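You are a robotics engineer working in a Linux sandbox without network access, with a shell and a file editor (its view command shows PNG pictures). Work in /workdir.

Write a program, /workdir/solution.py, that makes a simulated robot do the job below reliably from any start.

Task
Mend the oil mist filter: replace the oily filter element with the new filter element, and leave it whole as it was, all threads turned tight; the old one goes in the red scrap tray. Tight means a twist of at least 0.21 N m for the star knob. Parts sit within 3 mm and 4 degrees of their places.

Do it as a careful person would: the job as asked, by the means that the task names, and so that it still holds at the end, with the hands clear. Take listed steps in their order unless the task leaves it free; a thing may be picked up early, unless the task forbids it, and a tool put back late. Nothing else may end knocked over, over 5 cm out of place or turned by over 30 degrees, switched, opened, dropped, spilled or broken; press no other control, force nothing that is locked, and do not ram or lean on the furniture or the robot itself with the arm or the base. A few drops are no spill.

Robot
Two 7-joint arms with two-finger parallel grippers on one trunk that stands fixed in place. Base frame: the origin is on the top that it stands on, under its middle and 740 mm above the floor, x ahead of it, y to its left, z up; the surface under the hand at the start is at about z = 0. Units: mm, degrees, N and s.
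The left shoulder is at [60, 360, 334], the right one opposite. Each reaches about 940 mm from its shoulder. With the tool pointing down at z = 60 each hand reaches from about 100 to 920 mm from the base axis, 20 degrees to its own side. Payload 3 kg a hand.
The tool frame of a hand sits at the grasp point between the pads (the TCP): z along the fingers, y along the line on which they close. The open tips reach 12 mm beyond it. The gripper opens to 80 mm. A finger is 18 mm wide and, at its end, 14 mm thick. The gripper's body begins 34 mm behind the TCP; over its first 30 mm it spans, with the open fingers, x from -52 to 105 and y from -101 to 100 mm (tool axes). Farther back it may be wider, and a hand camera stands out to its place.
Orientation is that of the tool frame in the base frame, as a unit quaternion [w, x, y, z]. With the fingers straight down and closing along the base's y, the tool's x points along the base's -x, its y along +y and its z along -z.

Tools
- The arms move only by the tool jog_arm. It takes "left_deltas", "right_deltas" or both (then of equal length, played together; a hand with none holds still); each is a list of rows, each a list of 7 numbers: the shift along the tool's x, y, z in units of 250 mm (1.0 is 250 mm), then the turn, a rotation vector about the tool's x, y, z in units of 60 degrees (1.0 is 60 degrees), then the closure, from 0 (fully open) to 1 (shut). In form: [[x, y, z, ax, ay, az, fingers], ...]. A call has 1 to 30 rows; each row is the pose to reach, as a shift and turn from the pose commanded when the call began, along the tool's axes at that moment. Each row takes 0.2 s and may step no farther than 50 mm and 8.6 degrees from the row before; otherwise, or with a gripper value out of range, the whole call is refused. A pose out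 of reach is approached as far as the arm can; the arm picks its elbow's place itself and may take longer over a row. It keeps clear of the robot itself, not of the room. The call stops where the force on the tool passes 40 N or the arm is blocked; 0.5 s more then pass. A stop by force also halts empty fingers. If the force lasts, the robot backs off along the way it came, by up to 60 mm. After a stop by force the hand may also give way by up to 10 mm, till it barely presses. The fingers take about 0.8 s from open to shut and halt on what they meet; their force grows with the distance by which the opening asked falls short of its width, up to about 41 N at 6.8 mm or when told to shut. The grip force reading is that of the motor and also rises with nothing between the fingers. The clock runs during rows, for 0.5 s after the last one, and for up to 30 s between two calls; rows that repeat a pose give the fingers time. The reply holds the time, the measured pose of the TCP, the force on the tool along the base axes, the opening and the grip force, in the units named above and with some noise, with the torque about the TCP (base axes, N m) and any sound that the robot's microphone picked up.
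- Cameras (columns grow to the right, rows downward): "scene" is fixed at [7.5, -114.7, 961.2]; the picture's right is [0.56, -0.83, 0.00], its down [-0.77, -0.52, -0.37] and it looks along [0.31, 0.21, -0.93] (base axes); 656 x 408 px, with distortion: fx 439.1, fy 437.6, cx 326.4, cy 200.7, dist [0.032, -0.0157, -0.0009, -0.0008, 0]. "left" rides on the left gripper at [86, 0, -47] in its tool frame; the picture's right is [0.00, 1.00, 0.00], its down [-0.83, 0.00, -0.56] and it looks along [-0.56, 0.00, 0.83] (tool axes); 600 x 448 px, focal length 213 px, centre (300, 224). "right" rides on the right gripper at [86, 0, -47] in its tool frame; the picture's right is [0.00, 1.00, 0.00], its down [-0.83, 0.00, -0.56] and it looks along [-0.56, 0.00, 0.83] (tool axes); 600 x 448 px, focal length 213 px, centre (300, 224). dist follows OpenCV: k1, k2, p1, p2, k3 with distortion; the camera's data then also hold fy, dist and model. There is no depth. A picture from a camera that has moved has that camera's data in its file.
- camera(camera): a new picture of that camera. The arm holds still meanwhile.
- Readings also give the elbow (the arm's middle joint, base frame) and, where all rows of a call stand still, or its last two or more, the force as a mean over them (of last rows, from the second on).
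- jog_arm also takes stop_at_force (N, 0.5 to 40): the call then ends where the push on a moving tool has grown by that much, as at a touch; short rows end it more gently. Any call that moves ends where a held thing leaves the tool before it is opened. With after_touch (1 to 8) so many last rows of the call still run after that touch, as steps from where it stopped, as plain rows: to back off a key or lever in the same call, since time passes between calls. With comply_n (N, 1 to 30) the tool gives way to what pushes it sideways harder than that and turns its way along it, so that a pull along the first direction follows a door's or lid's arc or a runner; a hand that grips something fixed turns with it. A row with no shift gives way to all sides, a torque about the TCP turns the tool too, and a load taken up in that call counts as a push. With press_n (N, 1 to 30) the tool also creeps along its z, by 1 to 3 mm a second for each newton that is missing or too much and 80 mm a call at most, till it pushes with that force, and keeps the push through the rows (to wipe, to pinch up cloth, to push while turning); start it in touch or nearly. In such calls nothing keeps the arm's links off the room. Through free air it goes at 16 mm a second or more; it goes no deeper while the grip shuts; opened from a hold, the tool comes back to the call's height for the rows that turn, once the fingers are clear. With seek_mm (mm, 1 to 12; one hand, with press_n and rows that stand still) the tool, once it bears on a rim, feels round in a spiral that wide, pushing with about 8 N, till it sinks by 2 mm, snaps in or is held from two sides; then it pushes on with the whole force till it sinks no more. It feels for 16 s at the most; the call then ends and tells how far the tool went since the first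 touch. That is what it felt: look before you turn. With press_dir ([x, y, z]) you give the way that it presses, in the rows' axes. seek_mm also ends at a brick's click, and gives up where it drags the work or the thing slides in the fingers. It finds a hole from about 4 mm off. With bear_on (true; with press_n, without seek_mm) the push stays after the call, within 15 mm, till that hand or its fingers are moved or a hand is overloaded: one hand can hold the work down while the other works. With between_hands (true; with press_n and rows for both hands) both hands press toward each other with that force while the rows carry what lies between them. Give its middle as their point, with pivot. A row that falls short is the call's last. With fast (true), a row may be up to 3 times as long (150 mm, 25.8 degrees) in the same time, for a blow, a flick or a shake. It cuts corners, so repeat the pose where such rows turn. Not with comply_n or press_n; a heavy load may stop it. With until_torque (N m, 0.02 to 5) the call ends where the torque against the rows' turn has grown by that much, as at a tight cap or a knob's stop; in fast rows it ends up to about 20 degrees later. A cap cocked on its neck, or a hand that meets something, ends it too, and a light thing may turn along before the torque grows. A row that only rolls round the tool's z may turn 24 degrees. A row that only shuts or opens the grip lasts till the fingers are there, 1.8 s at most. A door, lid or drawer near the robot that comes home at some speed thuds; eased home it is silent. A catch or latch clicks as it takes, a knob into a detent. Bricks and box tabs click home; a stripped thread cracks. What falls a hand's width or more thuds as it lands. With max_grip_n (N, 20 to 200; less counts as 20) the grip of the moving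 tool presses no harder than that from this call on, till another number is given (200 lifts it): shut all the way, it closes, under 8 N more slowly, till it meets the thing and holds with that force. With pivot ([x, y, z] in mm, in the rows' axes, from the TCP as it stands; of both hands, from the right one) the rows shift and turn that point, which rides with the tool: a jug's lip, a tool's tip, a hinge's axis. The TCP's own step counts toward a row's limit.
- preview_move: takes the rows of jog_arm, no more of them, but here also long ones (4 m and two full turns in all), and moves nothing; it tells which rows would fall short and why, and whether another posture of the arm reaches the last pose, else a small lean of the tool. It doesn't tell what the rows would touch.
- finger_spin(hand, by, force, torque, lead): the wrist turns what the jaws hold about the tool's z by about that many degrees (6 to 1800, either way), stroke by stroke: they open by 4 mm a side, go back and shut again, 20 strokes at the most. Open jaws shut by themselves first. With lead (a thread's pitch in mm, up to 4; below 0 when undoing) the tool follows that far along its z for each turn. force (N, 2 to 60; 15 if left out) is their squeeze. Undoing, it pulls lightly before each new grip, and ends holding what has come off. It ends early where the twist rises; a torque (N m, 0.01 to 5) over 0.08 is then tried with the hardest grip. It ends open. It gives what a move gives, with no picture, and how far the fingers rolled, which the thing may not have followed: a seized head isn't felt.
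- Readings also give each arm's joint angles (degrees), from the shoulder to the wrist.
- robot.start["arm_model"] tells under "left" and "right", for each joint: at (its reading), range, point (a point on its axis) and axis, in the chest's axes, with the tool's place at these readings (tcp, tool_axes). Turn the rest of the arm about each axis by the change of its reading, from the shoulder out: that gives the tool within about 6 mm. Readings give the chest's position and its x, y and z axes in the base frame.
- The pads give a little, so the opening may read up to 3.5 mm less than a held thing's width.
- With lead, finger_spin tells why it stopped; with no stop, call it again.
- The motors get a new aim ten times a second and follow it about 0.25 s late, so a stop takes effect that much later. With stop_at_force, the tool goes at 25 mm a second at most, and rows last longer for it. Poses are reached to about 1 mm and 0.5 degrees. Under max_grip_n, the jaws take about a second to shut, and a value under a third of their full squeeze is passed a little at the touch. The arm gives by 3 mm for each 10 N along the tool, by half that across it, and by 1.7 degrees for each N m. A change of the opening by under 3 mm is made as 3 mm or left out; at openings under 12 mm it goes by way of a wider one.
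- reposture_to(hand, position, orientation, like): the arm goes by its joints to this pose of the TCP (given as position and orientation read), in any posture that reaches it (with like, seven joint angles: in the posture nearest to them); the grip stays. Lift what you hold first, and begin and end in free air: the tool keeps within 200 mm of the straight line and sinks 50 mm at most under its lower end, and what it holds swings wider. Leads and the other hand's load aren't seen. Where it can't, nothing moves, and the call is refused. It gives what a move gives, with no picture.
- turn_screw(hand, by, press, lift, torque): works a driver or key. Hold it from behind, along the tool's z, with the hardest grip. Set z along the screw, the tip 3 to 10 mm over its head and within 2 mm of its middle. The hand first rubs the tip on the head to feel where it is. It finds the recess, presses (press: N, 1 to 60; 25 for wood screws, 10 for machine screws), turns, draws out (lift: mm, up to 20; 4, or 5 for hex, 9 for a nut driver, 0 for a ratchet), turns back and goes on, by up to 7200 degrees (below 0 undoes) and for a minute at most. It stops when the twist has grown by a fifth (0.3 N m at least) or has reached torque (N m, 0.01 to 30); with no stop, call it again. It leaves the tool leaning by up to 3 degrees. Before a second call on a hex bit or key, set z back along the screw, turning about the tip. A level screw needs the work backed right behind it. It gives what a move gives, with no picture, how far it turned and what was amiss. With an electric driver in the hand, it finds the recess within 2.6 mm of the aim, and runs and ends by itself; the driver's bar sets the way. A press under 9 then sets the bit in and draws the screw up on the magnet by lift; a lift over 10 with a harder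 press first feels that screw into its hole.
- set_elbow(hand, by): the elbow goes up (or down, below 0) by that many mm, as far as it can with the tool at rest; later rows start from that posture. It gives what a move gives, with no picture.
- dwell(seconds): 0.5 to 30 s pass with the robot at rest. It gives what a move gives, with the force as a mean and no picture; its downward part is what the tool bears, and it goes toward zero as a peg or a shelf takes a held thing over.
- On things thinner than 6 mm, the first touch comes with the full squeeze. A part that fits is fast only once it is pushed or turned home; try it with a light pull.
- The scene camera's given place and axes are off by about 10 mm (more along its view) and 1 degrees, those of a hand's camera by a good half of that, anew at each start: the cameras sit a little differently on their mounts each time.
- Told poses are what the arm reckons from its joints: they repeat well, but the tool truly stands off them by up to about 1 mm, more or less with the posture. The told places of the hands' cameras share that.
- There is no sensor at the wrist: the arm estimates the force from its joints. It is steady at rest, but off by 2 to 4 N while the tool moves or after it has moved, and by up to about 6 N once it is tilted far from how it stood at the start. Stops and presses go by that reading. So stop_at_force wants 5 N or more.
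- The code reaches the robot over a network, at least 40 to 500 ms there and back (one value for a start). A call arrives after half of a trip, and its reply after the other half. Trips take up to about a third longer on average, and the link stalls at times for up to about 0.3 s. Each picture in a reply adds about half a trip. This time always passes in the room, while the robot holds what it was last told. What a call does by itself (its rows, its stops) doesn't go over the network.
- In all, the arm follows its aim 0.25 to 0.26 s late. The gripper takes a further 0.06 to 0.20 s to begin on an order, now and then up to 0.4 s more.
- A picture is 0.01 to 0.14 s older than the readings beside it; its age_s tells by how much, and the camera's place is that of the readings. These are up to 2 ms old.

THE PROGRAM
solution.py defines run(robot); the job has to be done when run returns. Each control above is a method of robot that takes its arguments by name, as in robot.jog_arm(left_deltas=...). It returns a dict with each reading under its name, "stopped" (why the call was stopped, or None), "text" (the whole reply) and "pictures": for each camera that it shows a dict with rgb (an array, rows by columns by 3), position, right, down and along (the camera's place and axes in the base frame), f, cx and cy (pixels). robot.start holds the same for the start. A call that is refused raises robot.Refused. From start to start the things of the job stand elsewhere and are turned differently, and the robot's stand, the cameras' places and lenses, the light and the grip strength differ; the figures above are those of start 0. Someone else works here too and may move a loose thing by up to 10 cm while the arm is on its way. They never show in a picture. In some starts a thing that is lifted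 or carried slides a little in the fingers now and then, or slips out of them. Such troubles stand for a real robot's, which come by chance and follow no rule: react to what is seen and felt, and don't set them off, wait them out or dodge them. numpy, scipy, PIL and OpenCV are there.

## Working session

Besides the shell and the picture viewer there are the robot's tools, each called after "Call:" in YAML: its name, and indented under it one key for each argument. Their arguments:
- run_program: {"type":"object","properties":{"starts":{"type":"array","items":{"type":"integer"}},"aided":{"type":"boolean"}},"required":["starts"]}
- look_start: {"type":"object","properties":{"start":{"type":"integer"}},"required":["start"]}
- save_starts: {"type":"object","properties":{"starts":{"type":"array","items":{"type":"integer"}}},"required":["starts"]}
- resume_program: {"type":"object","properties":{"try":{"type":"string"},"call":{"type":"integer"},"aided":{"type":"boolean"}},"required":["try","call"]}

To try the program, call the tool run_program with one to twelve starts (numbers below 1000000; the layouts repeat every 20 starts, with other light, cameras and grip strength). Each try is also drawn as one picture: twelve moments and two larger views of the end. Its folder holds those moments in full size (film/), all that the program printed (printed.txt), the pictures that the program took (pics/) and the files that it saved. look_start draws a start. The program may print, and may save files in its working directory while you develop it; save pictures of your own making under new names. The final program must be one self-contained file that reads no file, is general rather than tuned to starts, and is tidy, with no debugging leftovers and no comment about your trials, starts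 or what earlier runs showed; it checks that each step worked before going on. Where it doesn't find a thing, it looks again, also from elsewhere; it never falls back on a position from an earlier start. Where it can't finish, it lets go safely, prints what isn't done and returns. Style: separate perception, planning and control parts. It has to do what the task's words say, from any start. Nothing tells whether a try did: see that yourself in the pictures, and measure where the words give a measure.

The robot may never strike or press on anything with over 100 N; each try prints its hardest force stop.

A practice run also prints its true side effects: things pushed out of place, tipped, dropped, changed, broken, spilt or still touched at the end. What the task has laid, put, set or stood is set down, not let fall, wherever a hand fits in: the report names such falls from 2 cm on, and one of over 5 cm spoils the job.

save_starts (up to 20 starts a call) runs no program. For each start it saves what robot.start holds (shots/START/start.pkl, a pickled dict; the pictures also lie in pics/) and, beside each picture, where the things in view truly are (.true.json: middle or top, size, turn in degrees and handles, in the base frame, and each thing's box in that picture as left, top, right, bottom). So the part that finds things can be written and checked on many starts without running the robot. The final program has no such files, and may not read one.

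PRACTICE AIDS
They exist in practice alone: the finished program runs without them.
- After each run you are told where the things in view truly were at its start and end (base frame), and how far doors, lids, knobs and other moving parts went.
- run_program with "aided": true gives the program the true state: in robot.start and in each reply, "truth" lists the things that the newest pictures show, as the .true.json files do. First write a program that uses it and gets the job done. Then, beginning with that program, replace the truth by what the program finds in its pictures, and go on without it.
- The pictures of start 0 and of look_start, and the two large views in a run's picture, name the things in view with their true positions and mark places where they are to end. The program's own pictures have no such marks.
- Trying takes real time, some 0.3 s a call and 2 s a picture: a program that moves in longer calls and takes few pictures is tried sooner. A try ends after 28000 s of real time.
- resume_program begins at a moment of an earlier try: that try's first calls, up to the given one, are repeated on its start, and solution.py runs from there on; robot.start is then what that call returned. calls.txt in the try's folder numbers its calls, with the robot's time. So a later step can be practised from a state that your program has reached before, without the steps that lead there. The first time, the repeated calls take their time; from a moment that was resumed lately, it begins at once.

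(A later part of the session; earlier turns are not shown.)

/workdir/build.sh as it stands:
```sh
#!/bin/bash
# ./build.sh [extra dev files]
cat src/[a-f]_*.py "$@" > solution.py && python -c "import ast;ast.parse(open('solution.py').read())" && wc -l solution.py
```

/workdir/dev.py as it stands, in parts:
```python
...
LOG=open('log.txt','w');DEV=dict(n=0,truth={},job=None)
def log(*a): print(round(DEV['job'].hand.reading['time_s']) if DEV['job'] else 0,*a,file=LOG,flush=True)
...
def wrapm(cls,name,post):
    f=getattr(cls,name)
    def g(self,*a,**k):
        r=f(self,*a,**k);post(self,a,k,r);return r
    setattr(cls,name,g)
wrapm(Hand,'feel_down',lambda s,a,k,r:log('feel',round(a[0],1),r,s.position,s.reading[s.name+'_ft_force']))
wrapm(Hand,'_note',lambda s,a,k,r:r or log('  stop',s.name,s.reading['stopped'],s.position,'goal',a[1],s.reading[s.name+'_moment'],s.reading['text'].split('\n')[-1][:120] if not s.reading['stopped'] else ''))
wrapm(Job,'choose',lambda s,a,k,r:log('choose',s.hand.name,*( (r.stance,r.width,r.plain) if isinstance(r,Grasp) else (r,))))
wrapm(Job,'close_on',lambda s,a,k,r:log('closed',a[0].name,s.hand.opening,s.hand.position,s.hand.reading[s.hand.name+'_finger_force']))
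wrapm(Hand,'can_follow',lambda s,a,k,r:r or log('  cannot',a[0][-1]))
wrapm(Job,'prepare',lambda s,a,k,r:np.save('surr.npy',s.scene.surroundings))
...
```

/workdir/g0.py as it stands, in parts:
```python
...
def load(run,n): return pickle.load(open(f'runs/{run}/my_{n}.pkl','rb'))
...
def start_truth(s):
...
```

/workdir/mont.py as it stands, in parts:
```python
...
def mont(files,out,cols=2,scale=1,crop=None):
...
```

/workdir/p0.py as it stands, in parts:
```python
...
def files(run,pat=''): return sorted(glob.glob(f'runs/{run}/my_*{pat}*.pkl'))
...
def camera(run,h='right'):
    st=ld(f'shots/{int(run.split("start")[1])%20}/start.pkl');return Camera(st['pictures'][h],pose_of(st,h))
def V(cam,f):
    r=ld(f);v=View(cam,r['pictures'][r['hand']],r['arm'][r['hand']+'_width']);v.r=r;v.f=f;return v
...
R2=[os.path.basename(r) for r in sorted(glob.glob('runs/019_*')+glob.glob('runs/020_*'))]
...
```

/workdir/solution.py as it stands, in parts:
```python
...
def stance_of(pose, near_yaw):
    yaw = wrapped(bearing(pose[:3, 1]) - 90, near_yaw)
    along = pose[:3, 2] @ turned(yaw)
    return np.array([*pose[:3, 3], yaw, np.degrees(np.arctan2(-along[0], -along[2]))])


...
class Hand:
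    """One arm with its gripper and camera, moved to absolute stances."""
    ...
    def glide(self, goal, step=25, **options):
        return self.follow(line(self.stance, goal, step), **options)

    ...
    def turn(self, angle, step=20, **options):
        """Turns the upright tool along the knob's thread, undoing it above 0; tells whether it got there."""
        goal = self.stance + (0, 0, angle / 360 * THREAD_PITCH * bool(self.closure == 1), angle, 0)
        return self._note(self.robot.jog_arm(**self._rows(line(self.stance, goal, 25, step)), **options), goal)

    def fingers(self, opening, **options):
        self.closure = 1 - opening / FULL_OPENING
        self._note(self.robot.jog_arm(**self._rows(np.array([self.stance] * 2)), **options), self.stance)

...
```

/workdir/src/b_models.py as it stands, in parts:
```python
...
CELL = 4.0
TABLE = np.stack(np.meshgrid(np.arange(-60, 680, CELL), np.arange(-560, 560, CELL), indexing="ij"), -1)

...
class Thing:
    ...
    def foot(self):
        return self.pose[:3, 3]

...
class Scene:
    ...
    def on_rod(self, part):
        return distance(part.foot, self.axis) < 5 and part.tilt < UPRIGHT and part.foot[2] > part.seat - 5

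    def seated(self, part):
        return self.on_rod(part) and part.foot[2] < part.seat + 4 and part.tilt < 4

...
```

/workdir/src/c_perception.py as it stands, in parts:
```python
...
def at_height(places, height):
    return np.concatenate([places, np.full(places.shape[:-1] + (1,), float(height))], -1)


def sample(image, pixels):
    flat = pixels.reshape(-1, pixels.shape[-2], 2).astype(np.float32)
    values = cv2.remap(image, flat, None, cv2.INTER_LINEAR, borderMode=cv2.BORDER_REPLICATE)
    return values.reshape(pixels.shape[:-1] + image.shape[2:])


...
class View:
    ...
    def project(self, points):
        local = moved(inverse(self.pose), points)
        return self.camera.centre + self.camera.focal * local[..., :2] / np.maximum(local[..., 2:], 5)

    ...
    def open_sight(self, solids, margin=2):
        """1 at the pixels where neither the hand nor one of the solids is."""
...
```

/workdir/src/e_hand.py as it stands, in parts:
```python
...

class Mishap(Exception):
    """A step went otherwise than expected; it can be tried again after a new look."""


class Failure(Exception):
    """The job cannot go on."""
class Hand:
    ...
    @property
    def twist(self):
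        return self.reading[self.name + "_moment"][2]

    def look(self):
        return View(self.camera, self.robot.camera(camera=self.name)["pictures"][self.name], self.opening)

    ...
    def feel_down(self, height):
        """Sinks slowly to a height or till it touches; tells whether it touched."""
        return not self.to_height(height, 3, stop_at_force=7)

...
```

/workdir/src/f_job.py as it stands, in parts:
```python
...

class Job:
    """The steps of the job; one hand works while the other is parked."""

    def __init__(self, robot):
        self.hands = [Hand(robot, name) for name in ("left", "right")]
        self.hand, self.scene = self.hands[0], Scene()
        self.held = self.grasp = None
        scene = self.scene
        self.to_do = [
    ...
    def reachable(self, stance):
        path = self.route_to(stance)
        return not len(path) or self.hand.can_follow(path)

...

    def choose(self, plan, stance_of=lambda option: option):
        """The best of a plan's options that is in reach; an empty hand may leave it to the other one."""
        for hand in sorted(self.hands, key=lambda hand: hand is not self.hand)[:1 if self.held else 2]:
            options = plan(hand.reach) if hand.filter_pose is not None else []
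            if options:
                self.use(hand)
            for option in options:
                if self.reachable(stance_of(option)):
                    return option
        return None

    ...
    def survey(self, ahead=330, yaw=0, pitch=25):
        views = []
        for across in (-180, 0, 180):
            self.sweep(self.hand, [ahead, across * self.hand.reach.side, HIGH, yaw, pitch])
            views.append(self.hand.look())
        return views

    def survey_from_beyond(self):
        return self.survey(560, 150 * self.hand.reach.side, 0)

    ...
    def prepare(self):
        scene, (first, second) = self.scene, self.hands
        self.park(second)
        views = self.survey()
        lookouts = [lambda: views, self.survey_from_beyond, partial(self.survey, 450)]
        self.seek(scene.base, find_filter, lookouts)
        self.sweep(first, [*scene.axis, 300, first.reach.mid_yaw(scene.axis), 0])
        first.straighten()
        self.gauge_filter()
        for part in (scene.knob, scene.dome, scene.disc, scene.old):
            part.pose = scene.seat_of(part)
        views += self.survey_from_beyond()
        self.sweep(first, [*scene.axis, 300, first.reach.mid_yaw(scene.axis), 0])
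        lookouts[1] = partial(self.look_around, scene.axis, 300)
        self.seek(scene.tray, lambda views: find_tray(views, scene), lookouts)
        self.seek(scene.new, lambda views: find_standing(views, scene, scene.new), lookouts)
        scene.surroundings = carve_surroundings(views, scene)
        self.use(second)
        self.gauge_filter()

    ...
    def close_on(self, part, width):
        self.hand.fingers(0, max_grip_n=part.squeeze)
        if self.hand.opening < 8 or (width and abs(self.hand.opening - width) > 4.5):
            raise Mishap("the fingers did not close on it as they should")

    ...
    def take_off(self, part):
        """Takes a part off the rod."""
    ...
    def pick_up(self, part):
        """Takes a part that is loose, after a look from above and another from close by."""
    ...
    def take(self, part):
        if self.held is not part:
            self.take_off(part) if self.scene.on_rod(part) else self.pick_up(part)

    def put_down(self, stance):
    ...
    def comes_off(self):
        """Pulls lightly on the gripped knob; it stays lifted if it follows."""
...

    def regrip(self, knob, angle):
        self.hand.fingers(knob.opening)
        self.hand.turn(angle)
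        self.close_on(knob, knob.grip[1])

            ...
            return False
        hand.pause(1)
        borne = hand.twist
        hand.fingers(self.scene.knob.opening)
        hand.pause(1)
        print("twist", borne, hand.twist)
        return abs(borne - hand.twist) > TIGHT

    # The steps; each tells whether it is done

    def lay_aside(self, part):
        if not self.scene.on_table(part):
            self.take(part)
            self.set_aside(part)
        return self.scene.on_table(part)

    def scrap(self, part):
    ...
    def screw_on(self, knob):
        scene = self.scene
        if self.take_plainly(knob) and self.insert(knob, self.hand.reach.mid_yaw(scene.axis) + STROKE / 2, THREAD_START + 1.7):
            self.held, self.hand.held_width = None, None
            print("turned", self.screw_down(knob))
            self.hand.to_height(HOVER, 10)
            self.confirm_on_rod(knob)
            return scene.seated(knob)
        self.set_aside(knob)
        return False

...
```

View /workdir/runs/022_start0/film.png

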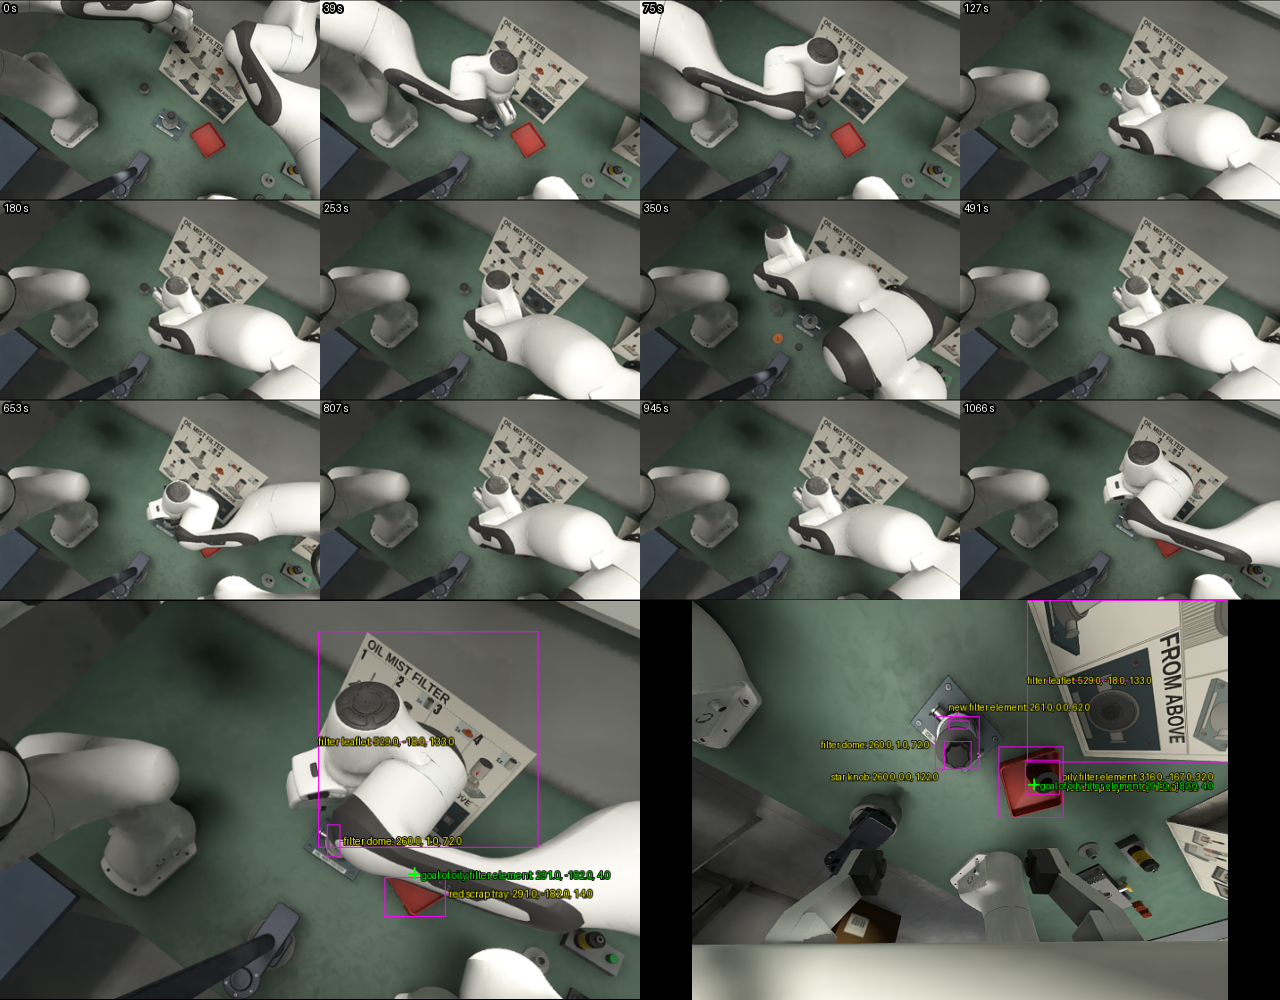

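```bash
cd /workdir && cat p0.py mont.py g0.py | cut -c1-220; cat > q1.py <<'E'
import pickle,glob,numpy as np,cv2
from mont import mont
d='runs/022_start0/'
ims=[pickle.load(open(f,'rb')) for f in sorted(glob.glob(d+'my_*survey.pkl'))]
ims=[r['pictures'][r['hand']]['rgb'] for r in ims]
s=np.load(d+'surr.npy');im=cv2.applyColorMap(np.uint8(s.clip(0,255))[::-1,::-1],cv2.COLORMAP_TURBO)[...,::-1]
ims.append(cv2.resize(np.ascontiguousarray(im),(600,448),interpolation=cv2.INTER_NEAREST))
mont(ims,'v/a.png',3,0.75)
E
python q1.py
```

```text
import glob,os,pickle,time,json,sys
exec(''.join(open(f).read() for f in sorted(glob.glob('src/[a-c]_*.py'))))
from mont import mont
from g0 import start_truth
np.set_printoptions(precision=1,suppress=True,linewidth=220)
def files(run,pat=''): return sorted(glob.glob(f'runs/{run}/my_*{pat}*.pkl'))
def ld(f): return pickle.load(open(f,'rb'))
def pose_of(a,h):
    w,x,y,z=a[h+'_orientation'];return frame(a[h+'_position'],Rotation.from_quat([x,y,z,w]).as_matrix())
def camera(run,h='right'):
    st=ld(f'shots/{int(run.split("start")[1])%20}/start.pkl');return Camera(st['pictures'][h],pose_of(st,h))
def V(cam,f):
    r=ld(f);v=View(cam,r['pictures'][r['hand']],r['arm'][r['hand']+'_width']);v.r=r;v.f=f;return v
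def T(v,n):
    for t in v.r['truth']:
        if t['name']==n and 'centre' in t: return t
def show(v,thing,pose,others=(),half=70,sc=2):
    im=(255*(v.r['pictures'][v.r['hand']]['rgb'][...,::-1]/255.)**0.7).astype(np.uint8)
    mid=moved(pose,(0,0,thing.height/2));c=np.clip(v.project(mid).astype(int),half,[600-half,448-half])-half
    im=cv2.resize(im[c[1]:c[1]+2*half,c[0]:c[0]+2*half],None,fx=sc,fy=sc,interpolation=cv2.INTER_CUBIC)
    o=Outline(v,thing,pose,v.sight_of(mid,others));a=o.agreement(v.grain,o.pixels)
    for p,w,g in zip(o.pixels,o.weight,a):
        q=((p-c+0.5)*sc-0.5).round().astype(int)
        if w>0.2 and 0<=q.min() and q.max()<im.shape[0]: im[q[1],q[0]]=(0,255,255) if g>0.3 else (0,0,255)
    return im
R2=[os.path.basename(r) for r in sorted(glob.glob('runs/019_*')+glob.glob('runs/020_*'))]
R3=[os.path.basename(r) for r in sorted(glob.glob('runs/021_*'))]
import cv2,numpy as np,sys
def mont(files,out,cols=2,scale=1,crop=None):
    ims=[]
    for f in files:
        im=cv2.imread(f) if isinstance(f,str) else f
        if crop: im=im[crop[1]:crop[3],crop[0]:crop[2]]
        if scale!=1: im=cv2.resize(im,None,fx=scale,fy=scale,interpolation=cv2.INTER_CUBIC)
        ims.append(im)
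    h=max(i.shape[0] for i in ims);w=max(i.shape[1] for i in ims)
    rows=(len(ims)+cols-1)//cols
    M=np.zeros((rows*h,cols*w,3),np.uint8)
    for k,i in enumerate(ims): M[k//cols*h:k//cols*h+i.shape[0],k%cols*w:k%cols*w+i.shape[1]]=i
    cv2.imwrite(out,M)
from lib0 import *
def load(run,n): return pickle.load(open(f'runs/{run}/my_{n}.pkl','rb'))
def proj(pic,P):
    A=np.array([pic['right'],pic['down'],pic['along']]);c=(P-pic['position'])@A.T
    return np.stack([pic['cx']+pic['f']*c[...,0]/c[...,2],pic['cy']+pic['f']*c[...,1]/c[...,2]],-1)
def ortho(pic,x0,x1,y0,y1,z,res):
    X,Y=np.meshgrid(np.arange(x1,x0,-res),np.arange(y1,y0,-res),indexing='ij')
    uv=proj(pic,np.stack([X,Y,X*0+z],-1)).astype(np.float32)
    return cv2.remap(pic['rgb'][...,::-1].copy(),uv[...,0],uv[...,1],cv2.INTER_CUBIC)
RUNS={0:'008_start0',1:'008_start1',**{s:f'009_start{s}' for s in (2,3,4,5,6,7,8,13,14,16,18,19)}}
def T(r,n):
    for t in truth(r):
        if t['name']==n: return t
def start_truth(s):
    out={}
    for cam in ('scene','left','right'):
        for t in json.load(open(f'shots/{s%20}/pics/000_{cam}.true.json'))['things']: out[t['name']]=t
    if s in RUNS:
        for n in ('s0','s1','s2'):
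            for t in truth(load(RUNS[s],n)): out.setdefault(t['name'],t)
    if 'red scrap tray' not in out and 'tray' in out: out['red scrap tray']=dict(centre=out['tray']['top'],yaw=out['tray']['yaw'])
    return out
```

View /workdir/v/a.png

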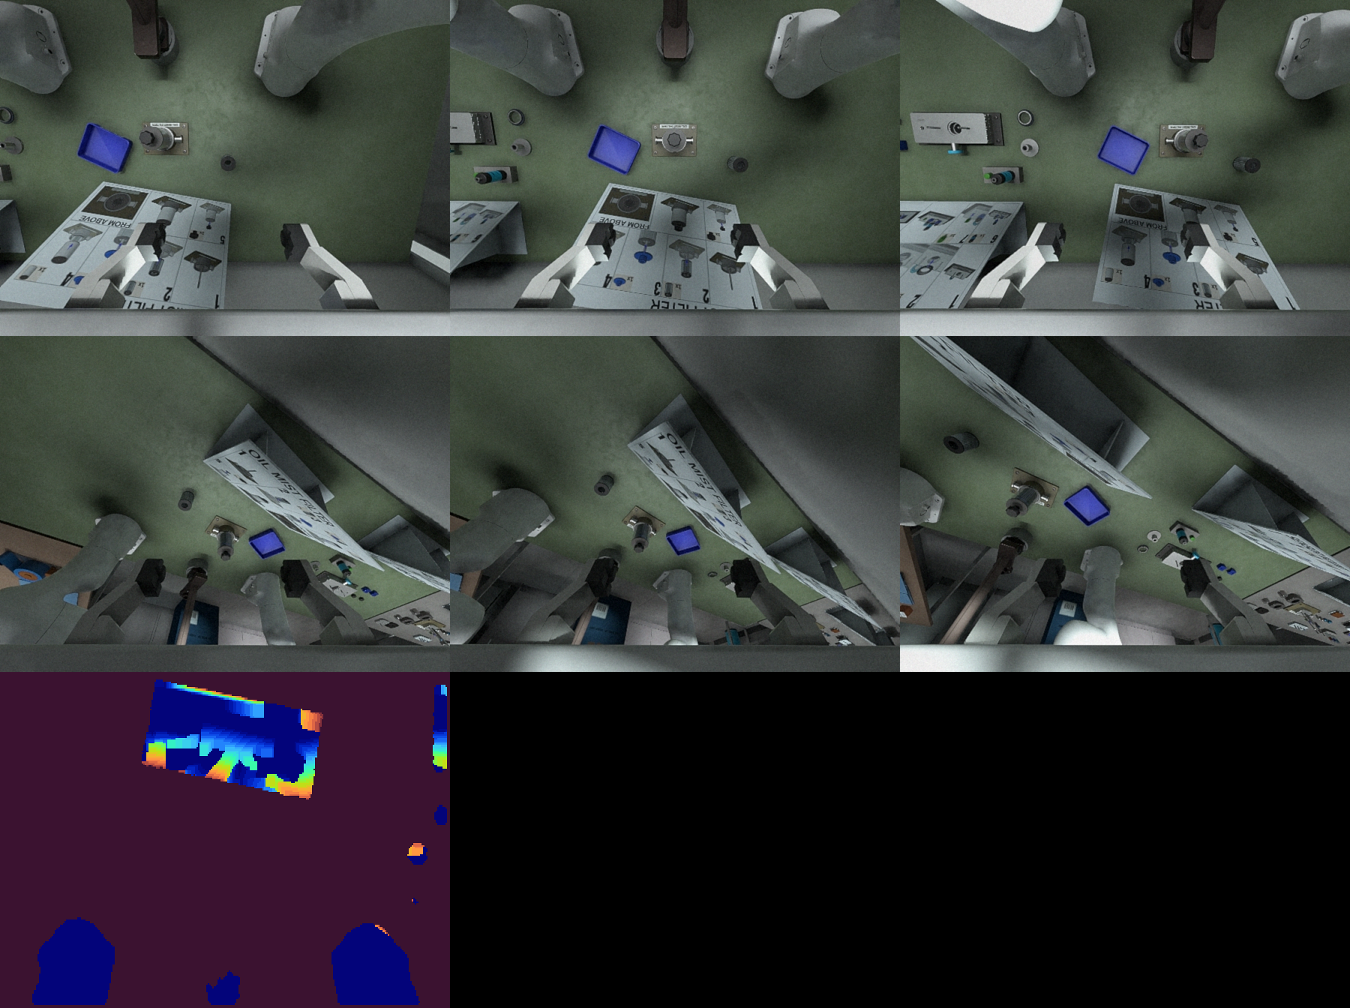

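```bash
cd /workdir && ls runs/019_start0 | head -12; cat > q2.py <<'E'
from p0 import *
for run in R2:
    fs=files(run)[:3]
    cam=camera(run);vs=[V(cam,f) for f in fs]
    out=[]
    xs=np.arange(500,900,2.);ys=np.arange(-500,500,10.)
    P=at_height(np.stack(np.meshgrid(xs,ys,indexing='ij'),-1),0)
    free=np.zeros(P.shape[:2],bool)
    for v in vs:
        free|=(sample(v.open_sight([]),v.project(P))>0.5)&(sample(v.foreign,v.project(P))<0.3)
    n=free.sum(1)
    # farthest row with a good run of table
    idx=np.where(n>12)[0]
    print(run,xs[idx.max()] if len(idx) else None, start_truth(int(run.split('start')[1])).get('filter leaflet',{}).get('centre'),end=' | ')
E
python q2.py
```

```text
019_start1 680.0 [514.0, 33.0, 133.0] | 019_start18 636.0 [473.0, 18.0, 133.0] | 019_start5 728.0 [615.0, -125.0, 133.0] | 019_start6 692.0 [524.0, 59.0, 133.0] | 020_start10 744.0 [524.0, 159.0, 133.0] | 020_start11 732.0 [604.0, 108.0, 133.0] | 020_start12 718.0 [581.0, -80.0, 133.0] | 020_start13 674.0 [483.0, -38.0, 133.0] | 020_start14 676.0 [453.0, -45.0, 133.0] | 020_start15 732.0 [536.0, -12.0, 133.0] | 020_start16 740.0 [525.0, -117.0, 133.0] | 020_start17 728.0 [551.0, -83.0, 133.0] | 020_start3 676.0 [535.0, 60.0, 133.0] | 020_start4 746.0 [607.0, -47.0, 133.0] | 020_start8 684.0 [543.0, -97.0, 133.0] | 020_start9 738.0 [581.0, 79.0, 133.0] | ls: cannot access 'runs/019_start0': No such file or directory
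```

```bash
cd /workdir && grep -n -B6 -A14 "until_torque" e4.py | cut -c1-200 | head -90; grep -h -i "tight\|stroke" runs/020_start1[0-3]/printed.txt | head -30; grep -rl finger_spin runs/*/solution.py | head
```

```text
MOVED dome [170.0, -15.0, 38.0] [174.0, -5.0, 137.0] dome_left; MOVED dome [174.0, -5.0, 137.0] [215.0, 45.0, 29.0] disc_top; -> left; -> right; TIGHT [215.  45.] 11.0; FAIL grab dome 0.0
-> left; -> right; MOVED knob [200.0, 121.0, 13.0] [224.0, 60.0, 13.0] knob_near; TIGHT [224.  60.] 10.0; OK
SLID knob_over [-0.6  1.6  1. ] tilt 0 w 31.3; -> left; -> right; NOYAW; TIGHT [140. -30.] 0.0; FAIL ["right joints allow a turn about the tool's z of: [0.0, -30.0]", 'chest position: [-0.0, 0.1, 334.0]', 'chest axes: [[1.0, 0.0, 0.0], [0.0, 1.0, 0.0], [0.0, 0.0, 1.0]]']
runs/003_start0/solution.py
runs/006_start0/solution.py
```

```bash
cd /workdir && for r in runs/00[3-7]* runs/01[0-3]*; do echo "== $r"; grep -c until_torque $r/solution.py; done 2>/dev/null | paste - - | head -30; echo; grep -n -B8 -A10 "finger_spin" runs/006_start0/solution.py | cut -c1-200 | tail -40; cut -c1-260 runs/006_start0/printed.txt | tail -40
```

```text
== runs/003_start0	0
== runs/004_start0	0
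== runs/005_start0	0
== runs/006_start0	1
== runs/007_start0	0
== runs/010_start0	1
== runs/011_start18	0
== runs/012_start6	0
== runs/013_start0	1
== runs/013_start2	1
== runs/013_start7	1

73-    a.fingers(0)
74-    for k in range(3):
75-        a.turn(-45,step=2,until_torque=0.3+0.1*k)
76-        print('yaw',yaw_of(a.pose()[1]))
77-        show(a.look('t'),'knob')
78-        a.dwell()
79-    a.fingers(50)
80-    for tq in (0.3,0.6,1.0,3.0):
81:        a.note(robot.finger_spin(hand='right',by=90,lead=1.0,torque=tq,force=40),'spin');a.sync()
82-        show(a.look('t'),'knob')
fingers t 10.5 p [259.8   0.2 127.4] e [-0.2  0.2  0.4] er [-0.   -0.16 -0.16] F [3.7, 0.4, 1.3] M [0.05, 0.13, 0.19] w 32.1 g 40.9
turn t 16.2 p [259.9   0.2 127.4] e [-0.1  0.2  0.4] er [-0.06 -0.15 20.76] F [4.1, 1.3, 0.5] M [0.09, 0.36, -0.32] w 32.1 g 41.1
     ['stopped in row 14 (right hand): the torque grew by the amount asked; the commanded pose is now the measured one']
yaw 65.75951678509986
     T star [260.0, 0.0, 122.0] y-114.0 t0 z[109.0, 135.0]
dwell t 17.5 p [259.9   0.2 127.4] e [0. 0. 0.] er [-0.06  0.1   0.25] F [1.8, -0.3, 0.1] M [-0.15, -0.31, -0.06] w 32.1 g 41.3
turn t 19.9 p [259.9   0.2 127.3] e [ 0.   0.  -0.1] er [-0.14  0.14 38.32] F [2.2, 1.6, 1.4] M [0.0, 0.71, -0.17] w 32.1 g 41.7
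     ['stopped in row 5 (right hand): the torque grew by the amount asked; the commanded pose is now the measured one']
yaw 59.07761367362066
     T star [260.0, 0.0, 122.0] y-120.0 t0 z[109.0, 135.0]
dwell t 21.2 p [259.9   0.2 127.3] e [0. 0. 0.] er [-0.    0.    0.26] F [0.1, -0.8, 0.9] M [-0.17, -0.49, 0.07] w 32.1 g 41.4
turn t 22.4 p [260.    0.2 127.3] e [0.1 0.  0. ] er [-0.04  0.08 41.87] F [1.7, 0.0, 0.6] M [0.08, -0.05, -0.24] w 32.1 g 41.6
     ['stopped in row 3 (right hand): the torque grew by the amount asked; the commanded pose is now the measured one']
yaw 55.9495073292967
     T star [260.0, 0.0, 122.0] y-123.0 t0 z[109.0, 135.0]
dwell t 23.7 p [260.    0.2 127.3] e [0. 0. 0.] er [-0.    0.    0.36] F [2.4, 0.1, 0.9] M [0.07, 0.2, -0.16] w 32.1 g 40.7
fingers t 24.8 p [260.    0.2 127.3] e [0. 0. 0.] er [0.1  0.05 0.36] F [1.5, 0.9, 2.1] M [-0.04, 0.19, 0.13] w 50.2 g 0.1
spin t 37.1 p [260.    0.3 126.9] e [ 0.   0.1 -0.4] er [ 0.05  0.15 -0.41] F [0.9, 1.5, -1.3] M [-0.19, 0.05, -0.06] w 49.1 g 0.0
     ['fingers rolled: 0.0', 'strokes: 2', 'stopped: the twist at the wrist rose to the torque asked for']
     T star [260.0, 0.0, 122.0] y-125.0 t0 z[109.0, 135.0]
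spin t 51.0 p [260.5   0.3 126.7] e [ 0.5  0.  -0.2] er [  0.03  -0.11 -30.13] F [0.5, 1.5, 1.0] M [-0.08, 0.03, -0.08] w 49.1 g 0.0
     ['fingers rolled: 21.0', 'strokes: 2', 'stopped: the twist at the wrist rose to the torque asked for']
     T star [260.0, 0.0, 122.0] y-141.0 t0 z[109.0, 135.0]
spin t 65.8 p [260.5  -0.1 126.5] e [ 0.  -0.4 -0.2] er [  0.03  -0.11 -40.47] F [1.2, -1.1, -1.4] M [0.11, 0.15, -0.04] w 48.6 g 0.1
     ['fingers rolled: 41.0', 'strokes: 2', 'stopped: the twist at the wrist rose to the torque asked for']
     T star [260.0, 0.0, 122.0] y-146.0 t0 z[109.0, 135.0]
spin t 88.0 p [260.4   0.3 126. ] e [-0.1  0.4 -0.5] er [-0.03 -0.   32.31] F [0.5, 1.4, -0.7] M [-0.09, -0.02, 0.03] w 48.1 g 0.0
     ['fingers rolled: 90.0', 'strokes: 2']
     T star [260.0, 0.0, 122.0] y-147.0 t0 z[109.0, 135.0]
```

```bash
cd /workdir && grep -n -B14 -A12 "until_torque" runs/013_start7/solution.py | cut -c1-200 | tail -50; tail -25 runs/013_start7/printed.txt | cut -c1-200; sed -n '/^3[0-9][0-9] /p' runs/022_start0/calls.txt | awk '{printf "%s:%s ",$1,$2}'
```

```text
196-            a.move([*a.p[:2],135+GRIP[k]],step=10,hold=1);s.look(k+'_lift')
197-            if k=='old':
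198-                p=np.array(w.t['tray']['centre']);w.t['tray']['centre']=w.t['tray']['centre']
199-                h=w.heights();h[np.hypot(GX-p[0],GY-p[1])<85]=0;c=clear(h,p[:2],61,YAWS)[0]
200-                s.setdown(k,p[:2],YAWS[(np.minimum(c,35)-0.02*abs(YAWS-45)).argmax()],4)
201-            else: s.setdown(k,*spot(w,k))
202-    def fetch(s,k):
203-        a=s.a;w=s.w;p=w.parked[k]
204-        s.go(a.p,170,s.yaw);s.go(p,170,best_yaw(w,k,p));s.take(k,0)
205-    def screw(s):
206-        a=s.a;s.held=None
207-        a.fingers(50);a.turn(215-s.yaw);s.w.stage='screw'
208-        for k in range(14):
209-            a.fingers(0)
210:            r=a.turn(-240,dz=-240/360,until_torque=0.3)
211-            if r['stopped']: print('tight',k,a.pose()[0][2].round(1),end='; ');break
212-            a.fingers(50);a.turn(240)
213-        a.fingers(80);a.rel([0,0,50],step=10);s.look('end');print(s.w.t['knob']['foot_top_z'])
214-def run(robot):
215-    j=Job(robot)
216-    try:
217-        j.strip(robot)
218-        for k in ('new','disc','dome','knob'):
219-            j.fetch(k);j.fit(k)
220-        j.screw()
221-    except RuntimeError as e:
222-        j.a.dwell(2);j.a.fingers(80);j.a.move([*j.a.p[:2],280]);j.held=None;j.look('lost');show(j.a.look('lost2'))
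strokes 10; knob spot [310. 230.] 0.0 38 92; dome spot [410. 260.] 30.0 40 60; disc spot [160. 130.] 45.0 22 78; TIGHT new 1.956172705376819
new seat 0.3; [34.0, 90.0]; disc seat -0.7; [85.0, 105.0]; dome seat 0.3; [34.0, 110.0]; knob seat 6.6; tight 9 128.2; [109.0, 135.0]
300:507.3 301:509.1 302:510.3 303:511.2 304:512.6 305:513.9 306:515.2 307:523.0 308:529.1 309:530.1 310:533.9 311:535.7 312:542.7 313:548.6 314:550.4 315:553.9 316:555.3 317:563.0 318:568.5 319:570.8 320:574.4 321:575.7 322:582.3 323:588.6 324:590.0 325:593.6 326:594.9 327:601.5 328:607.8 329:608.8 330:612.3 331:613.7 332:620.2 333:623.7 334:625.9 335:628.6 336:630.0 337:631.0 338:632.5 339:633.5 340:635.0 341:639.6 342:640.5 343:643.7 344:645.0 345:645.9 346:647.2 347:648.0 348:649.4 349:650.4 350:652.0 351:653.4 352:655.0 353:660.3 354:661.2 355:664.4 356:666.3 357:667.1 358:668.0 359:668.8 360:670.2 361:671.2 362:672.8 363:674.6 364:676.1 365:680.7 366:681.6 367:684.8 368:686.2 369:687.0 370:688.0 371:688.7 372:690.1 373:691.0 374:692.6 375:693.9 376:695.5 377:700.0 378:701.0 379:704.1 380:705.3 381:707.3 382:709.2 383:711.8 384:711.8 385:717.2 386:719.8 387:719.8 388:719.9 389:723.7 390:723.7 391:723.8 392:727.6 393:727.6 394:739.6 395:742.2 396:746.6 397:746.6 398:748.3 399:749.2 
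```

```bash
cd /workdir && awk '$2>1005 && $2<1036 {printf "%s:%s ",$1,$2}' runs/022_start0/calls.txt; cat > x1.py <<'E'

def run(robot):
    np.set_printoptions(precision=2, suppress=True)
    class R:
        start=dict(robot.start)
    h=Hand.__new__(Hand);h.robot=robot;h.name='right';h.reading=robot.start;h.held_width=None;h.closure=1
    h.stance=stance_of(h.pose,106);h.aim=h.pose
    print(h.stance,h.opening)
    def tr():
        r=robot.camera(camera='right')
        return [t['yaw'] for t in r['truth'] if t['name']=='star knob']
    h.fingers(57);h.glide([260,0.1,129,200,0]);h.fingers(0)
    out=[]
    for k in range(50):
        h.turn(-4)
        out.append((k*4+4,h.twist,round(h.stance[3]-stance_of(h.pose,h.stance[3])[3],2),*(tr() if k%3==0 else [])))
    print(out)
E
cat src/[a-e]_*.py x1.py > solution.py
```

```text
525:1006.1 526:1007.5 527:1012.0 528:1013.8 529:1016.8 530:1018.1 531:1023.5 532:1024.8 533:1027.8 534:1029.1 535:1030.2 536:1031.7 537:1032.5 538:1033.8 539:1035.3 
```

Call:
resume_program:
  try: "022_start0"
  call: 532
  aided: true

```text
start 0: the program ran to its end; ended at 1074 s after 71 calls; force stops 9, the hardest at 54 N; side effects: mf knob is still touched; picture: runs/023_start0/film.png
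truly, at the start (base frame, mm): new filter element middle [329.0, 192.0, 28.0], turned 135.0 degrees; filter dome middle [260.0, 0.0, 72.0], turned -90.0 degrees; star knob middle [260.0, 0.0, 122.0], turned -90.0 degrees; oily filter element middle [260.0, 0.0, 62.0], turned -90.0 degrees; tray top [291.0, -182.0, 4.0], turned -116.0 degrees; filter leaflet middle [529.0, -18.0, 133.0], turned -100.0 degrees; red scrap tray middle [291.0, -182.0, 14.0], turned -116.0 degrees
truly, at the end (base frame, mm): new filter element middle [261.0, 0.0, 62.0], turned 106.0 degrees; pressure disc middle [260.0, 1.0, 95.0], turned -88.0 degrees; filter dome middle [260.0, 1.0, 72.0], turned -92.0 degrees; star knob middle [260.0, 0.0, 122.0], turned 175.0 degrees; oily filter element middle [316.0, -167.0, 32.0], turned -174.0 degrees; tray top [291.0, -182.0, 4.0], turned -116.0 degrees; red scrap tray middle [291.0, -182.0, 14.0], turned -116.0 degrees; filter leaflet middle [529.0, -18.0, 133.0], turned -100.0 degrees
[260.    -0.2  130.1  -14.36   0.23] 56.7
[(4, 0.32, np.float64(-0.21), -132.0), (8, 0.09, np.float64(-0.29)), (12, 0.29, np.float64(-0.38)), (16, 0.38, np.float64(-0.47), -142.0), (20, -0.08, np.float64(-0.57)), (24, 0.45, np.float64(-0.79)), (28, 0.31, np.float64(-0.55), -150.0), (32, -0.02, np.float64(-0.41)), (36, 0.05, np.float64(-0.71)), (40, 0.42, np.float64(-0.66), -154.0), (44, 0.14, np.float64(-1.04)), (48, 0.46, np.float64(-1.18)), (52, 0.41, np.float64(-1.26), -165.0), (56, 0.47, np.float64(-1.2)), (60, 0.5, np.float64(-1.32)), (64, 0.74, np.float64(-1.44), -174.0), (68, 0.53, np.float64(-1.48)), (72, 0.55, np.float64(-1.59)), (76, 0.49, np.float64(-1.23), -178.0), (80, 0.56, np.float64(-1.18)), (84, 0.47, np.float64(-0.91)), (88, 0.39, np.float64(-0.84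), -179.0), (92, -0.19, np.float64(-0.55)), (96, 0.6, np.float64(-1.11)), (100, 0.92, np.float64(-1.61), 180.0), (104, 0.66, np.float64(-1.22)), (108, 0.29, np.float64(-1.08)), (112, 0.29, np.float64(-0.87), 179.0), (116, 0.2, np.float64(-0.73)), (120, 0.18, np.float64(-0.67)), (124, 0.12, np.float64(-0.35), 179.0), (128, 0.09, np.float64(-1.01)), (132, 0.83, np.float64(-1.64)), (136, 0.41, np.float64(-1.5), 178.0), (140, 0.44, np.float64(-1.34)), (144, 0.32, np.float64(-0.82)), (148, 0.2, np.float64(-0.72), 178.0), (152, 0.17, np.float64(-0.67)), (156, 0.44, np.float64(-0.41)), (160, 0.97, np.float64(-1.47), 177.0), (164, 1.01, np.float64(-1.81)), (168, 0.69, np.float64(-1.24)), (172, 0.66, np.float64(-1.07), 176.0), (176, 0.6, np.float64(-0.82)), (180, 0.48, np.float64(-1.09)), (184, 0.22, np.float64(-0.68), 176.0), (188, 0.13, np.float64(-0.52)), (192, 0.6, np.float64(-1.4)), (196, 0.84, np.float64(-1.62), 175.0), (200, 0.54, np.float64(-1.37))]
```

```bash
cd /workdir
python - <<'E'
import re
def sub(f,a,b):
    s=open(f).read();assert s.count(a)==1,(f,a,s.count(a));open(f,'w').write(s.replace(a,b))
sub('src/e_hand.py','''    def twist(self):
        return self.reading[self.name + "_moment"][2]
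''','''    def twist(self):
        """The twist against a tightening turn: the mean of the told one and of what the wrist's give shows."""
        lag = stance_of(self.pose, self.stance[3])[3] - self.stance[3]
        return (self.reading[self.name + "_moment"][2] + lag / WRIST_GIVE) / 2
''')
sub('src/e_hand.py','''class Mishap(Exception):''','''WRIST_GIVE = 1.7      # degrees for each N m
HIGH = 420.0          # height of the grasp point over all that stands on the table
STROKE = 240.0        # turn of the knob at one grip
TIGHT = 0.42          # twist that the knob is turned to: twice the least, as it is felt only roughly
ATTEMPTS = 10


class Mishap(Exception):''')
s=open('src/f_job.py').read()
s=s[s.index('class Job:'):];open('src/f_job.py','w').write('\n\n'+s)
a=s[s.index('    def regrip('):s.index('    # The steps; each')]
sub('src/f_job.py',a,'''    def regrip(self, knob, yaw):
        hand = self.hand
        hand.fingers(knob.opening)
        hand.glide([*self.scene.axis, *hand.stance[2:4], 0])
        hand.turn(yaw - hand.stance[3])
        self.close_on(knob, knob.grip[1])

    def unscrew(self, knob):
        start = self.hand.stance[3]
        for _ in range(16):
            self.hand.turn(STROKE)
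            if self.comes_off():
                return
            self.regrip(knob, start)
        raise Failure("the star knob does not come off")

    def screw_down(self, knob):
        """Turns the knob that sits at the start of the thread till it is tight."""
        hand, idle_twists = self.hand, [0.0]
        start = hand.stance[3]
        for stroke in range(18):
            if hand.turn(-STROKE, 12, until_torque=TIGHT):
                idle_twists.append(hand.twist)
            else:
                self.regrip(knob, start)
                if self.tighten(np.median(idle_twists)):
                    return
            if stroke == 2 and self.comes_off():
                hand.feel_down(hand.stance[2] - 6)
                raise Mishap("its thread did not take")
            self.regrip(knob, start)
        raise Mishap("it does not get tight")

    def tighten(self, idle_twist):
        """Turns the gripped knob in small steps; tells whether it came to bear the full twist."""
        twists = []
        while len(twists) < 40 and self.hand.turn(-3):
            twists.append(self.hand.twist - idle_twist)
            if sum(twists[-4:]) / 4 > TIGHT:
                return True
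        return False

''')
sub('src/f_job.py','''            print("turned", self.screw_down(knob))
''','''            self.screw_down(knob)
            self.hand.fingers(knob.opening)
''')
sub('src/f_job.py','self.survey(560, 150','self.survey(450, 150')
sub('src/f_job.py','partial(self.survey, 450)]','partial(self.survey, 430)]')
sub('src/b_models.py','np.arange(-60, 680, CELL)','np.arange(-60, 760, CELL)')
sub('src/b_models.py','part.foot[2] < part.seat + 4 and','part.foot[2] < part.seat + 2.5 and')
sub('src/f_job.py','''            self.take_off(part) if self.scene.on_rod(part) else self.pick_up(part)
''','''            (self.take_off if self.scene.on_rod(part) else self.pick_up)(part)
''')
sub('src/f_job.py','def choose(self, plan, stance_of=lambda option: option):','def choose(self, plan, goal_of=lambda option: option):')
sub('src/f_job.py','self.reachable(stance_of(option))','self.reachable(goal_of(option))')
sub('dev.py',"wrapm(Hand,'can_follow'","wrapm(Hand,'turn',lambda s,a,k,r:a[0]<0 and s.closure==1 and LOG.write(f'[{a[0]:.0f} {s.twist:.2f}]'))\nwrapm(Job,'tighten',lambda s,a,k,r:(log('tighten',a,r),print('tighten',round(a[0],2),r)))\nwrapm(Hand,'can_follow'")
sub('dev.py',"lambda s,a,k,r:r or log('  stop',s.name,s.reading['stopped'],","lambda s,a,k,r:r or 'by as much as' in str(s.reading['stopped']) or log('  stop',s.name,str(s.reading['stopped'])[:90],")
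E
./build.sh dev.py
```

```text
1440 solution.py
```

Call:
run_program:
  starts: [14,16,18,2]
  aided: true

```text
start 14: the program ran to its end; ended at 566 s after 306 calls; force stops 0; side effects: none; picture: runs/024_start14/film.png
truly, at the start (base frame, mm): new filter element middle [130.0, 67.0, 28.0], turned -55.0 degrees; filter dome middle [260.0, -50.0, 72.0], turned -90.0 degrees; star knob middle [260.0, -50.0, 122.0], turned -90.0 degrees; oily filter element middle [260.0, -50.0, 62.0], turned -90.0 degrees; tray top [196.0, -245.0, 4.0], turned -81.0 degrees; filter leaflet middle [453.0, -45.0, 133.0], turned -93.0 degrees; yellow sensor middle [370.0, -582.0, 46.0], turned -90.0 degrees
truly, at the end (base frame, mm): new filter element middle [260.0, -50.0, 62.0], turned -110.0 degrees; pressure disc middle [276.0, 214.0, 10.0], turned -70.0 degrees; filter dome middle [139.0, -30.0, 38.0], turned -55.0 degrees; star knob middle [280.0, 110.0, 13.0], turned -69.0 degrees; oily filter element middle [214.0, -244.0, 32.0], turned -102.0 degrees; tray top [196.0, -245.0, 4.0], turned -82.0 degrees; filter leaflet middle [453.0, -45.0, 133.0], turned -93.0 degrees; yellow sensor middle [370.0, -582.0, 46.0], turned -90.0 degrees; vent stopper middle [370.0, -642.0, 24.0], turned -90.0 degrees; adapter flange middle [285.0, -525.0, 15.0], turned -90.0 degrees; sensor stand middle [370.0, -610.0, 11.0], turned -90.0 degrees; centring ring middle [195.0, -530.0, 5.0], turned -90.0 degrees
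Stopped: there is no free place for the pressure disc. Not done: fit the pressure disc; fit the dome; screw the star knob tight.
cpu 32

start 16: the program ran to its end; ended at 654 s after 365 calls; force stops 1, the hardest at 40 N; side effects: none; picture: runs/024_start16/film.png
truly, at the start (base frame, mm): new filter element middle [452.0, 185.0, 28.0], turned -118.0 degrees; pressure disc middle [310.0, -50.0, 95.0], turned -90.0 degrees; filter dome middle [310.0, -50.0, 72.0], turned -90.0 degrees; star knob middle [310.0, -50.0, 122.0], turned -90.0 degrees; oily filter element middle [310.0, -50.0, 62.0], turned -90.0 degrees; filter leaflet middle [525.0, -117.0, 133.0], turned -77.0 degrees; yellow sensor middle [420.0, -582.0, 46.0], turned -90.0 degrees; adapter flange middle [335.0, -525.0, 15.0], turned -90.0 degrees; sensor stand middle [420.0, -610.0, 11.0], turned -90.0 degrees; vent stopper middle [420.0, -642.0, 24.0], turned -90.0 degrees
truly, at the end (base frame, mm): new filter element middle [309.0, -50.0, 62.0], turned -147.0 degrees; pressure disc middle [310.0, -50.0, 95.0], turned 51.0 degrees; filter dome middle [309.0, -50.0, 72.0], turned -123.0 degrees; star knob middle [310.0, -50.0, 122.0], turned 81.0 degrees; oily filter element middle [218.0, -186.0, 32.0], turned -105.0 degrees; tray top [220.0, -186.0, 4.0], turned -58.0 degrees; filter leaflet middle [525.0, -117.0, 133.0], turned -77.0 degrees; red scrap tray middle [220.0, -186.0, 14.0], turned -58.0 degrees; yellow sensor middle [420.0, -582.0, 46.0], turned -90.0 degrees; adapter flange middle [335.0, -525.0, 15.0], turned -90.0 degrees; vent stopper middle [420.0, -642.0, 24.0], turned -90.0 degrees; sensor stand middle [420.0, -610.0, 11.0], turned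 -90.0 degrees; centring ring middle [245.0, -530.0, 5.0], turned -90.0 degrees
tighten 0.09 True
cpu 11

start 18: the program ran to its end; ended at 1029 s after 505 calls; force stops 1, the hardest at 40 N; side effects: none; picture: runs/024_start18/film.png
truly, at the start (base frame, mm): new filter element middle [230.0, 82.0, 28.0], turned 135.0 degrees; pressure disc middle [210.0, -50.0, 95.0], turned -90.0 degrees; filter dome middle [210.0, -50.0, 72.0], turned -90.0 degrees; star knob middle [210.0, -50.0, 122.0], turned -90.0 degrees; oily filter element middle [210.0, -50.0, 62.0], turned -90.0 degrees; tray top [72.0, -161.0, 4.0], turned -89.0 degrees; filter leaflet middle [473.0, 18.0, 133.0], turned -81.0 degrees; yellow sensor middle [320.0, -582.0, 46.0], turned -90.0 degrees
truly, at the end (base frame, mm): new filter element middle [210.0, -51.0, 62.0], turned 125.0 degrees; pressure disc middle [210.0, -50.0, 95.0], turned -150.0 degrees; filter dome middle [210.0, -50.0, 72.0], turned 20.0 degrees; star knob middle [210.0, -50.0, 122.0], turned -103.0 degrees; oily filter element middle [78.0, -162.0, 32.0], turned -93.0 degrees; tray top [72.0, -161.0, 4.0], turned -89.0 degrees; filter leaflet middle [473.0, 18.0, 133.0], turned -81.0 degrees; red scrap tray middle [72.0, -161.0, 14.0], turned -89.0 degrees; yellow sensor middle [320.0, -582.0, 46.0], turned -90.0 degrees; vent stopper middle [320.0, -642.0, 24.0], turned -90.0 degrees; sensor stand middle [320.0, -610.0, 11.0], turned -90.0 degrees; adapter flange middle [235.0, -525.0, 15.0], turned -90.0 degrees; sensor leaflet middle [509.0, -770.0, 133.0], turned -90.0 degrees
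The pressure disc: it is not where it was expected.
tighten -0.0 True
cpu 47

start 2: the program ran to its end; ended at 616 s after 350 calls; force stops 0; side effects: none; picture: runs/024_start2/film.png
truly, at the start (base frame, mm): new filter element middle [405.0, 126.0, 28.0], turned -73.0 degrees; filter dome middle [310.0, 50.0, 72.0], turned -90.0 degrees; star knob middle [310.0, 50.0, 122.0], turned -90.0 degrees; oily filter element middle [310.0, 50.0, 62.0], turned -90.0 degrees; tray top [385.0, -138.0, 4.0], turned -68.0 degrees; filter leaflet middle [617.0, 140.0, 133.0], turned -88.0 degrees; red scrap tray middle [385.0, -138.0, 14.0], turned -68.0 degrees
truly, at the end (base frame, mm): new filter element middle [310.0, 50.0, 62.0], turned 45.0 degrees; pressure disc middle [311.0, 50.0, 95.0], turned -89.0 degrees; filter dome middle [310.0, 51.0, 72.0], turned -88.0 degrees; star knob middle [310.0, 50.0, 122.0], turned 111.0 degrees; oily filter element middle [387.0, -138.0, 32.0], turned -115.0 degrees; tray top [385.0, -138.0, 4.0], turned -68.0 degrees; red scrap tray middle [385.0, -138.0, 14.0], turned -68.0 degrees; filter leaflet middle [617.0, 140.0, 133.0], turned -88.0 degrees
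tighten -0.07 True
cpu 11
```

```bash
cd /workdir && echo == 14 && grep -v "closed star" runs/024_start14/log.txt | cut -c1-190 | tail -32; echo == 16; grep -A1 -B2 "passed its limit" runs/024_start16/log.txt | cut -c1-230; grep "tighten" runs/024_start*/log.txt | cut -c1-600
```

```text
== 14
387 feel 47.0 True [ 214.7 -243.3   58.6] [-0.9, -0.6, 0.4]
391 #28 track oily element sup 0.79 ev 78 [ 214.3 -242.6   32. ] tilt 0 err [0.3 1.4 0. ] tt 0 0.0s
391 choose left [ 130.1   59.5   44.  -120.     5. ] 44.0 False
398 #29 track new element sup 0.74 ev 43 [130.5  67.8  28. ] tilt 0 err [0.5 0.8 0. ] tt 0 0.0s
398 choose left [130.5  67.8  44.  -60.    5. ] 44.0 False
406 #30 track new element sup 0.76 ev 66 [130.6  68.   28. ] tilt 0 err [0.6 1.  0. ] tt 0 0.0s
411 #31 track new element sup 0.74 ev 109 [130.6  67.1  28. ] tilt 0 err [0.6 0.1 0. ] tt 0 0.0s
416 feel 44.0 False [130.5  67.8  44.4] [-0.2, -1.1, 0.7]
418 closed new element 43.4 [130.5  67.9  44.4] 35.2
419 choose left [ 199.9   71.    44.  -109.2    5. ]
432 feel 32.0 True [199.7  71.9  44.7] [-0.3, -1.7, -0.2]
467 #34 find_anyhow new element sup 0.82 ev 178 [198.4  72.2  28. ] tilt 1 err [-0.6  1.2  0. ] tt 0 20.2s
467 choose left [ 198.9   72.    55.  -103.1    0. ] 43 True
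497 #35 track new element sup 0.75 ev 69 [198.6  72.1  28. ] tilt 1 err [-0.4  1.1  0. ] tt 0 0.0s
502 #36 track new element sup 0.73 ev 100 [198.5  71.7  28. ] tilt 1 err [-0.5  0.7  0. ] tt 0 0.0s
508 feel 55.0 False [199.1  71.7  54.9] [-1.4, -0.5, -0.5]
510 closed new element 43.4 [199.1  71.8  54.8] 35.1
516 #37 track_in_hand new element sup 0.69 ev 115 [259.5 -49.3 174.2] tilt 0 err [-0.5  0.7  0.2] tt 0 0.0s
526 feel 84 True [260.3 -49.5  88.6] [0.4, -0.3, 0.4]
530 #38 track_on_rod new element sup 0.66 ev 69 [259.7 -49.9  61. ] tilt 0 err [-0.3  0.1 -1. ] tt 0 0.0s
530 choose left [280.5 210.   17.4   0.   25. ] 44.6 False
539 #39 track pressure disc sup 0.76 ev 33 [280.5 213.8  10. ] tilt 0 err [0.5 3.8 0. ] tt 0 0.0s
545 #40 track pressure disc sup 0.87 ev 93 [281.1 211.4  10. ] tilt 0 err [1.1 1.4 0. ] tt 0 0.0s
552 feel 17.4 False [280.3 213.7  17.5] [0.1, -1.7, -0.1]
554 closed pressure disc 40.9 [279.9 214.1  17.3] 34.8
556   cannot [ 119.9 -108.5   18.   -82.7   21. ]
556   cannot [ 139.9 -108.5   18.   -80.3   21. ]
556 choose left None
556   cannot [ 119.9 -108.5   18.   -82.7   21. ]
556   cannot [ 139.9 -108.5   18.   -80.3   21. ]
556 choose left None
560 feel 15 True [280.8 213.8  17.2] [0.4, -0.6, 2.0]
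== 16
[-240 0.19]602 closed star knob 31.3 [310.6 -50.2 130.4] 39.1
[-240 0.14]614 closed star knob 31.3 [310.7 -50.3 129.9] 39.0
[-240 0.05]625   stop left stopped in row 1 (left hand): the force on the tool passed its limit at 40 N (the readings [310.4 -50.4 128.9] goal [309.2 -49.8 129.8  16.    0. ] [0.14, 0.09, 0.03] 
625 closed star knob 31.3 [310.4 -50.4 128.9] 38.7
runs/024_start16/log.txt:[-3 0.49][-3 0.57][-3 0.63][-3 0.73]646 tighten (np.float64(0.09382270149537322),) True
runs/024_start18/log.txt:[-3 0.61][-3 0.50][-3 0.59]1021 tighten (np.float64(-0.00027739605974719424),) True
runs/024_start2/log.txt:[-3 0.70][-3 0.68][-3 0.78]608 tighten (np.float64(-0.07309531610858268),) True
```

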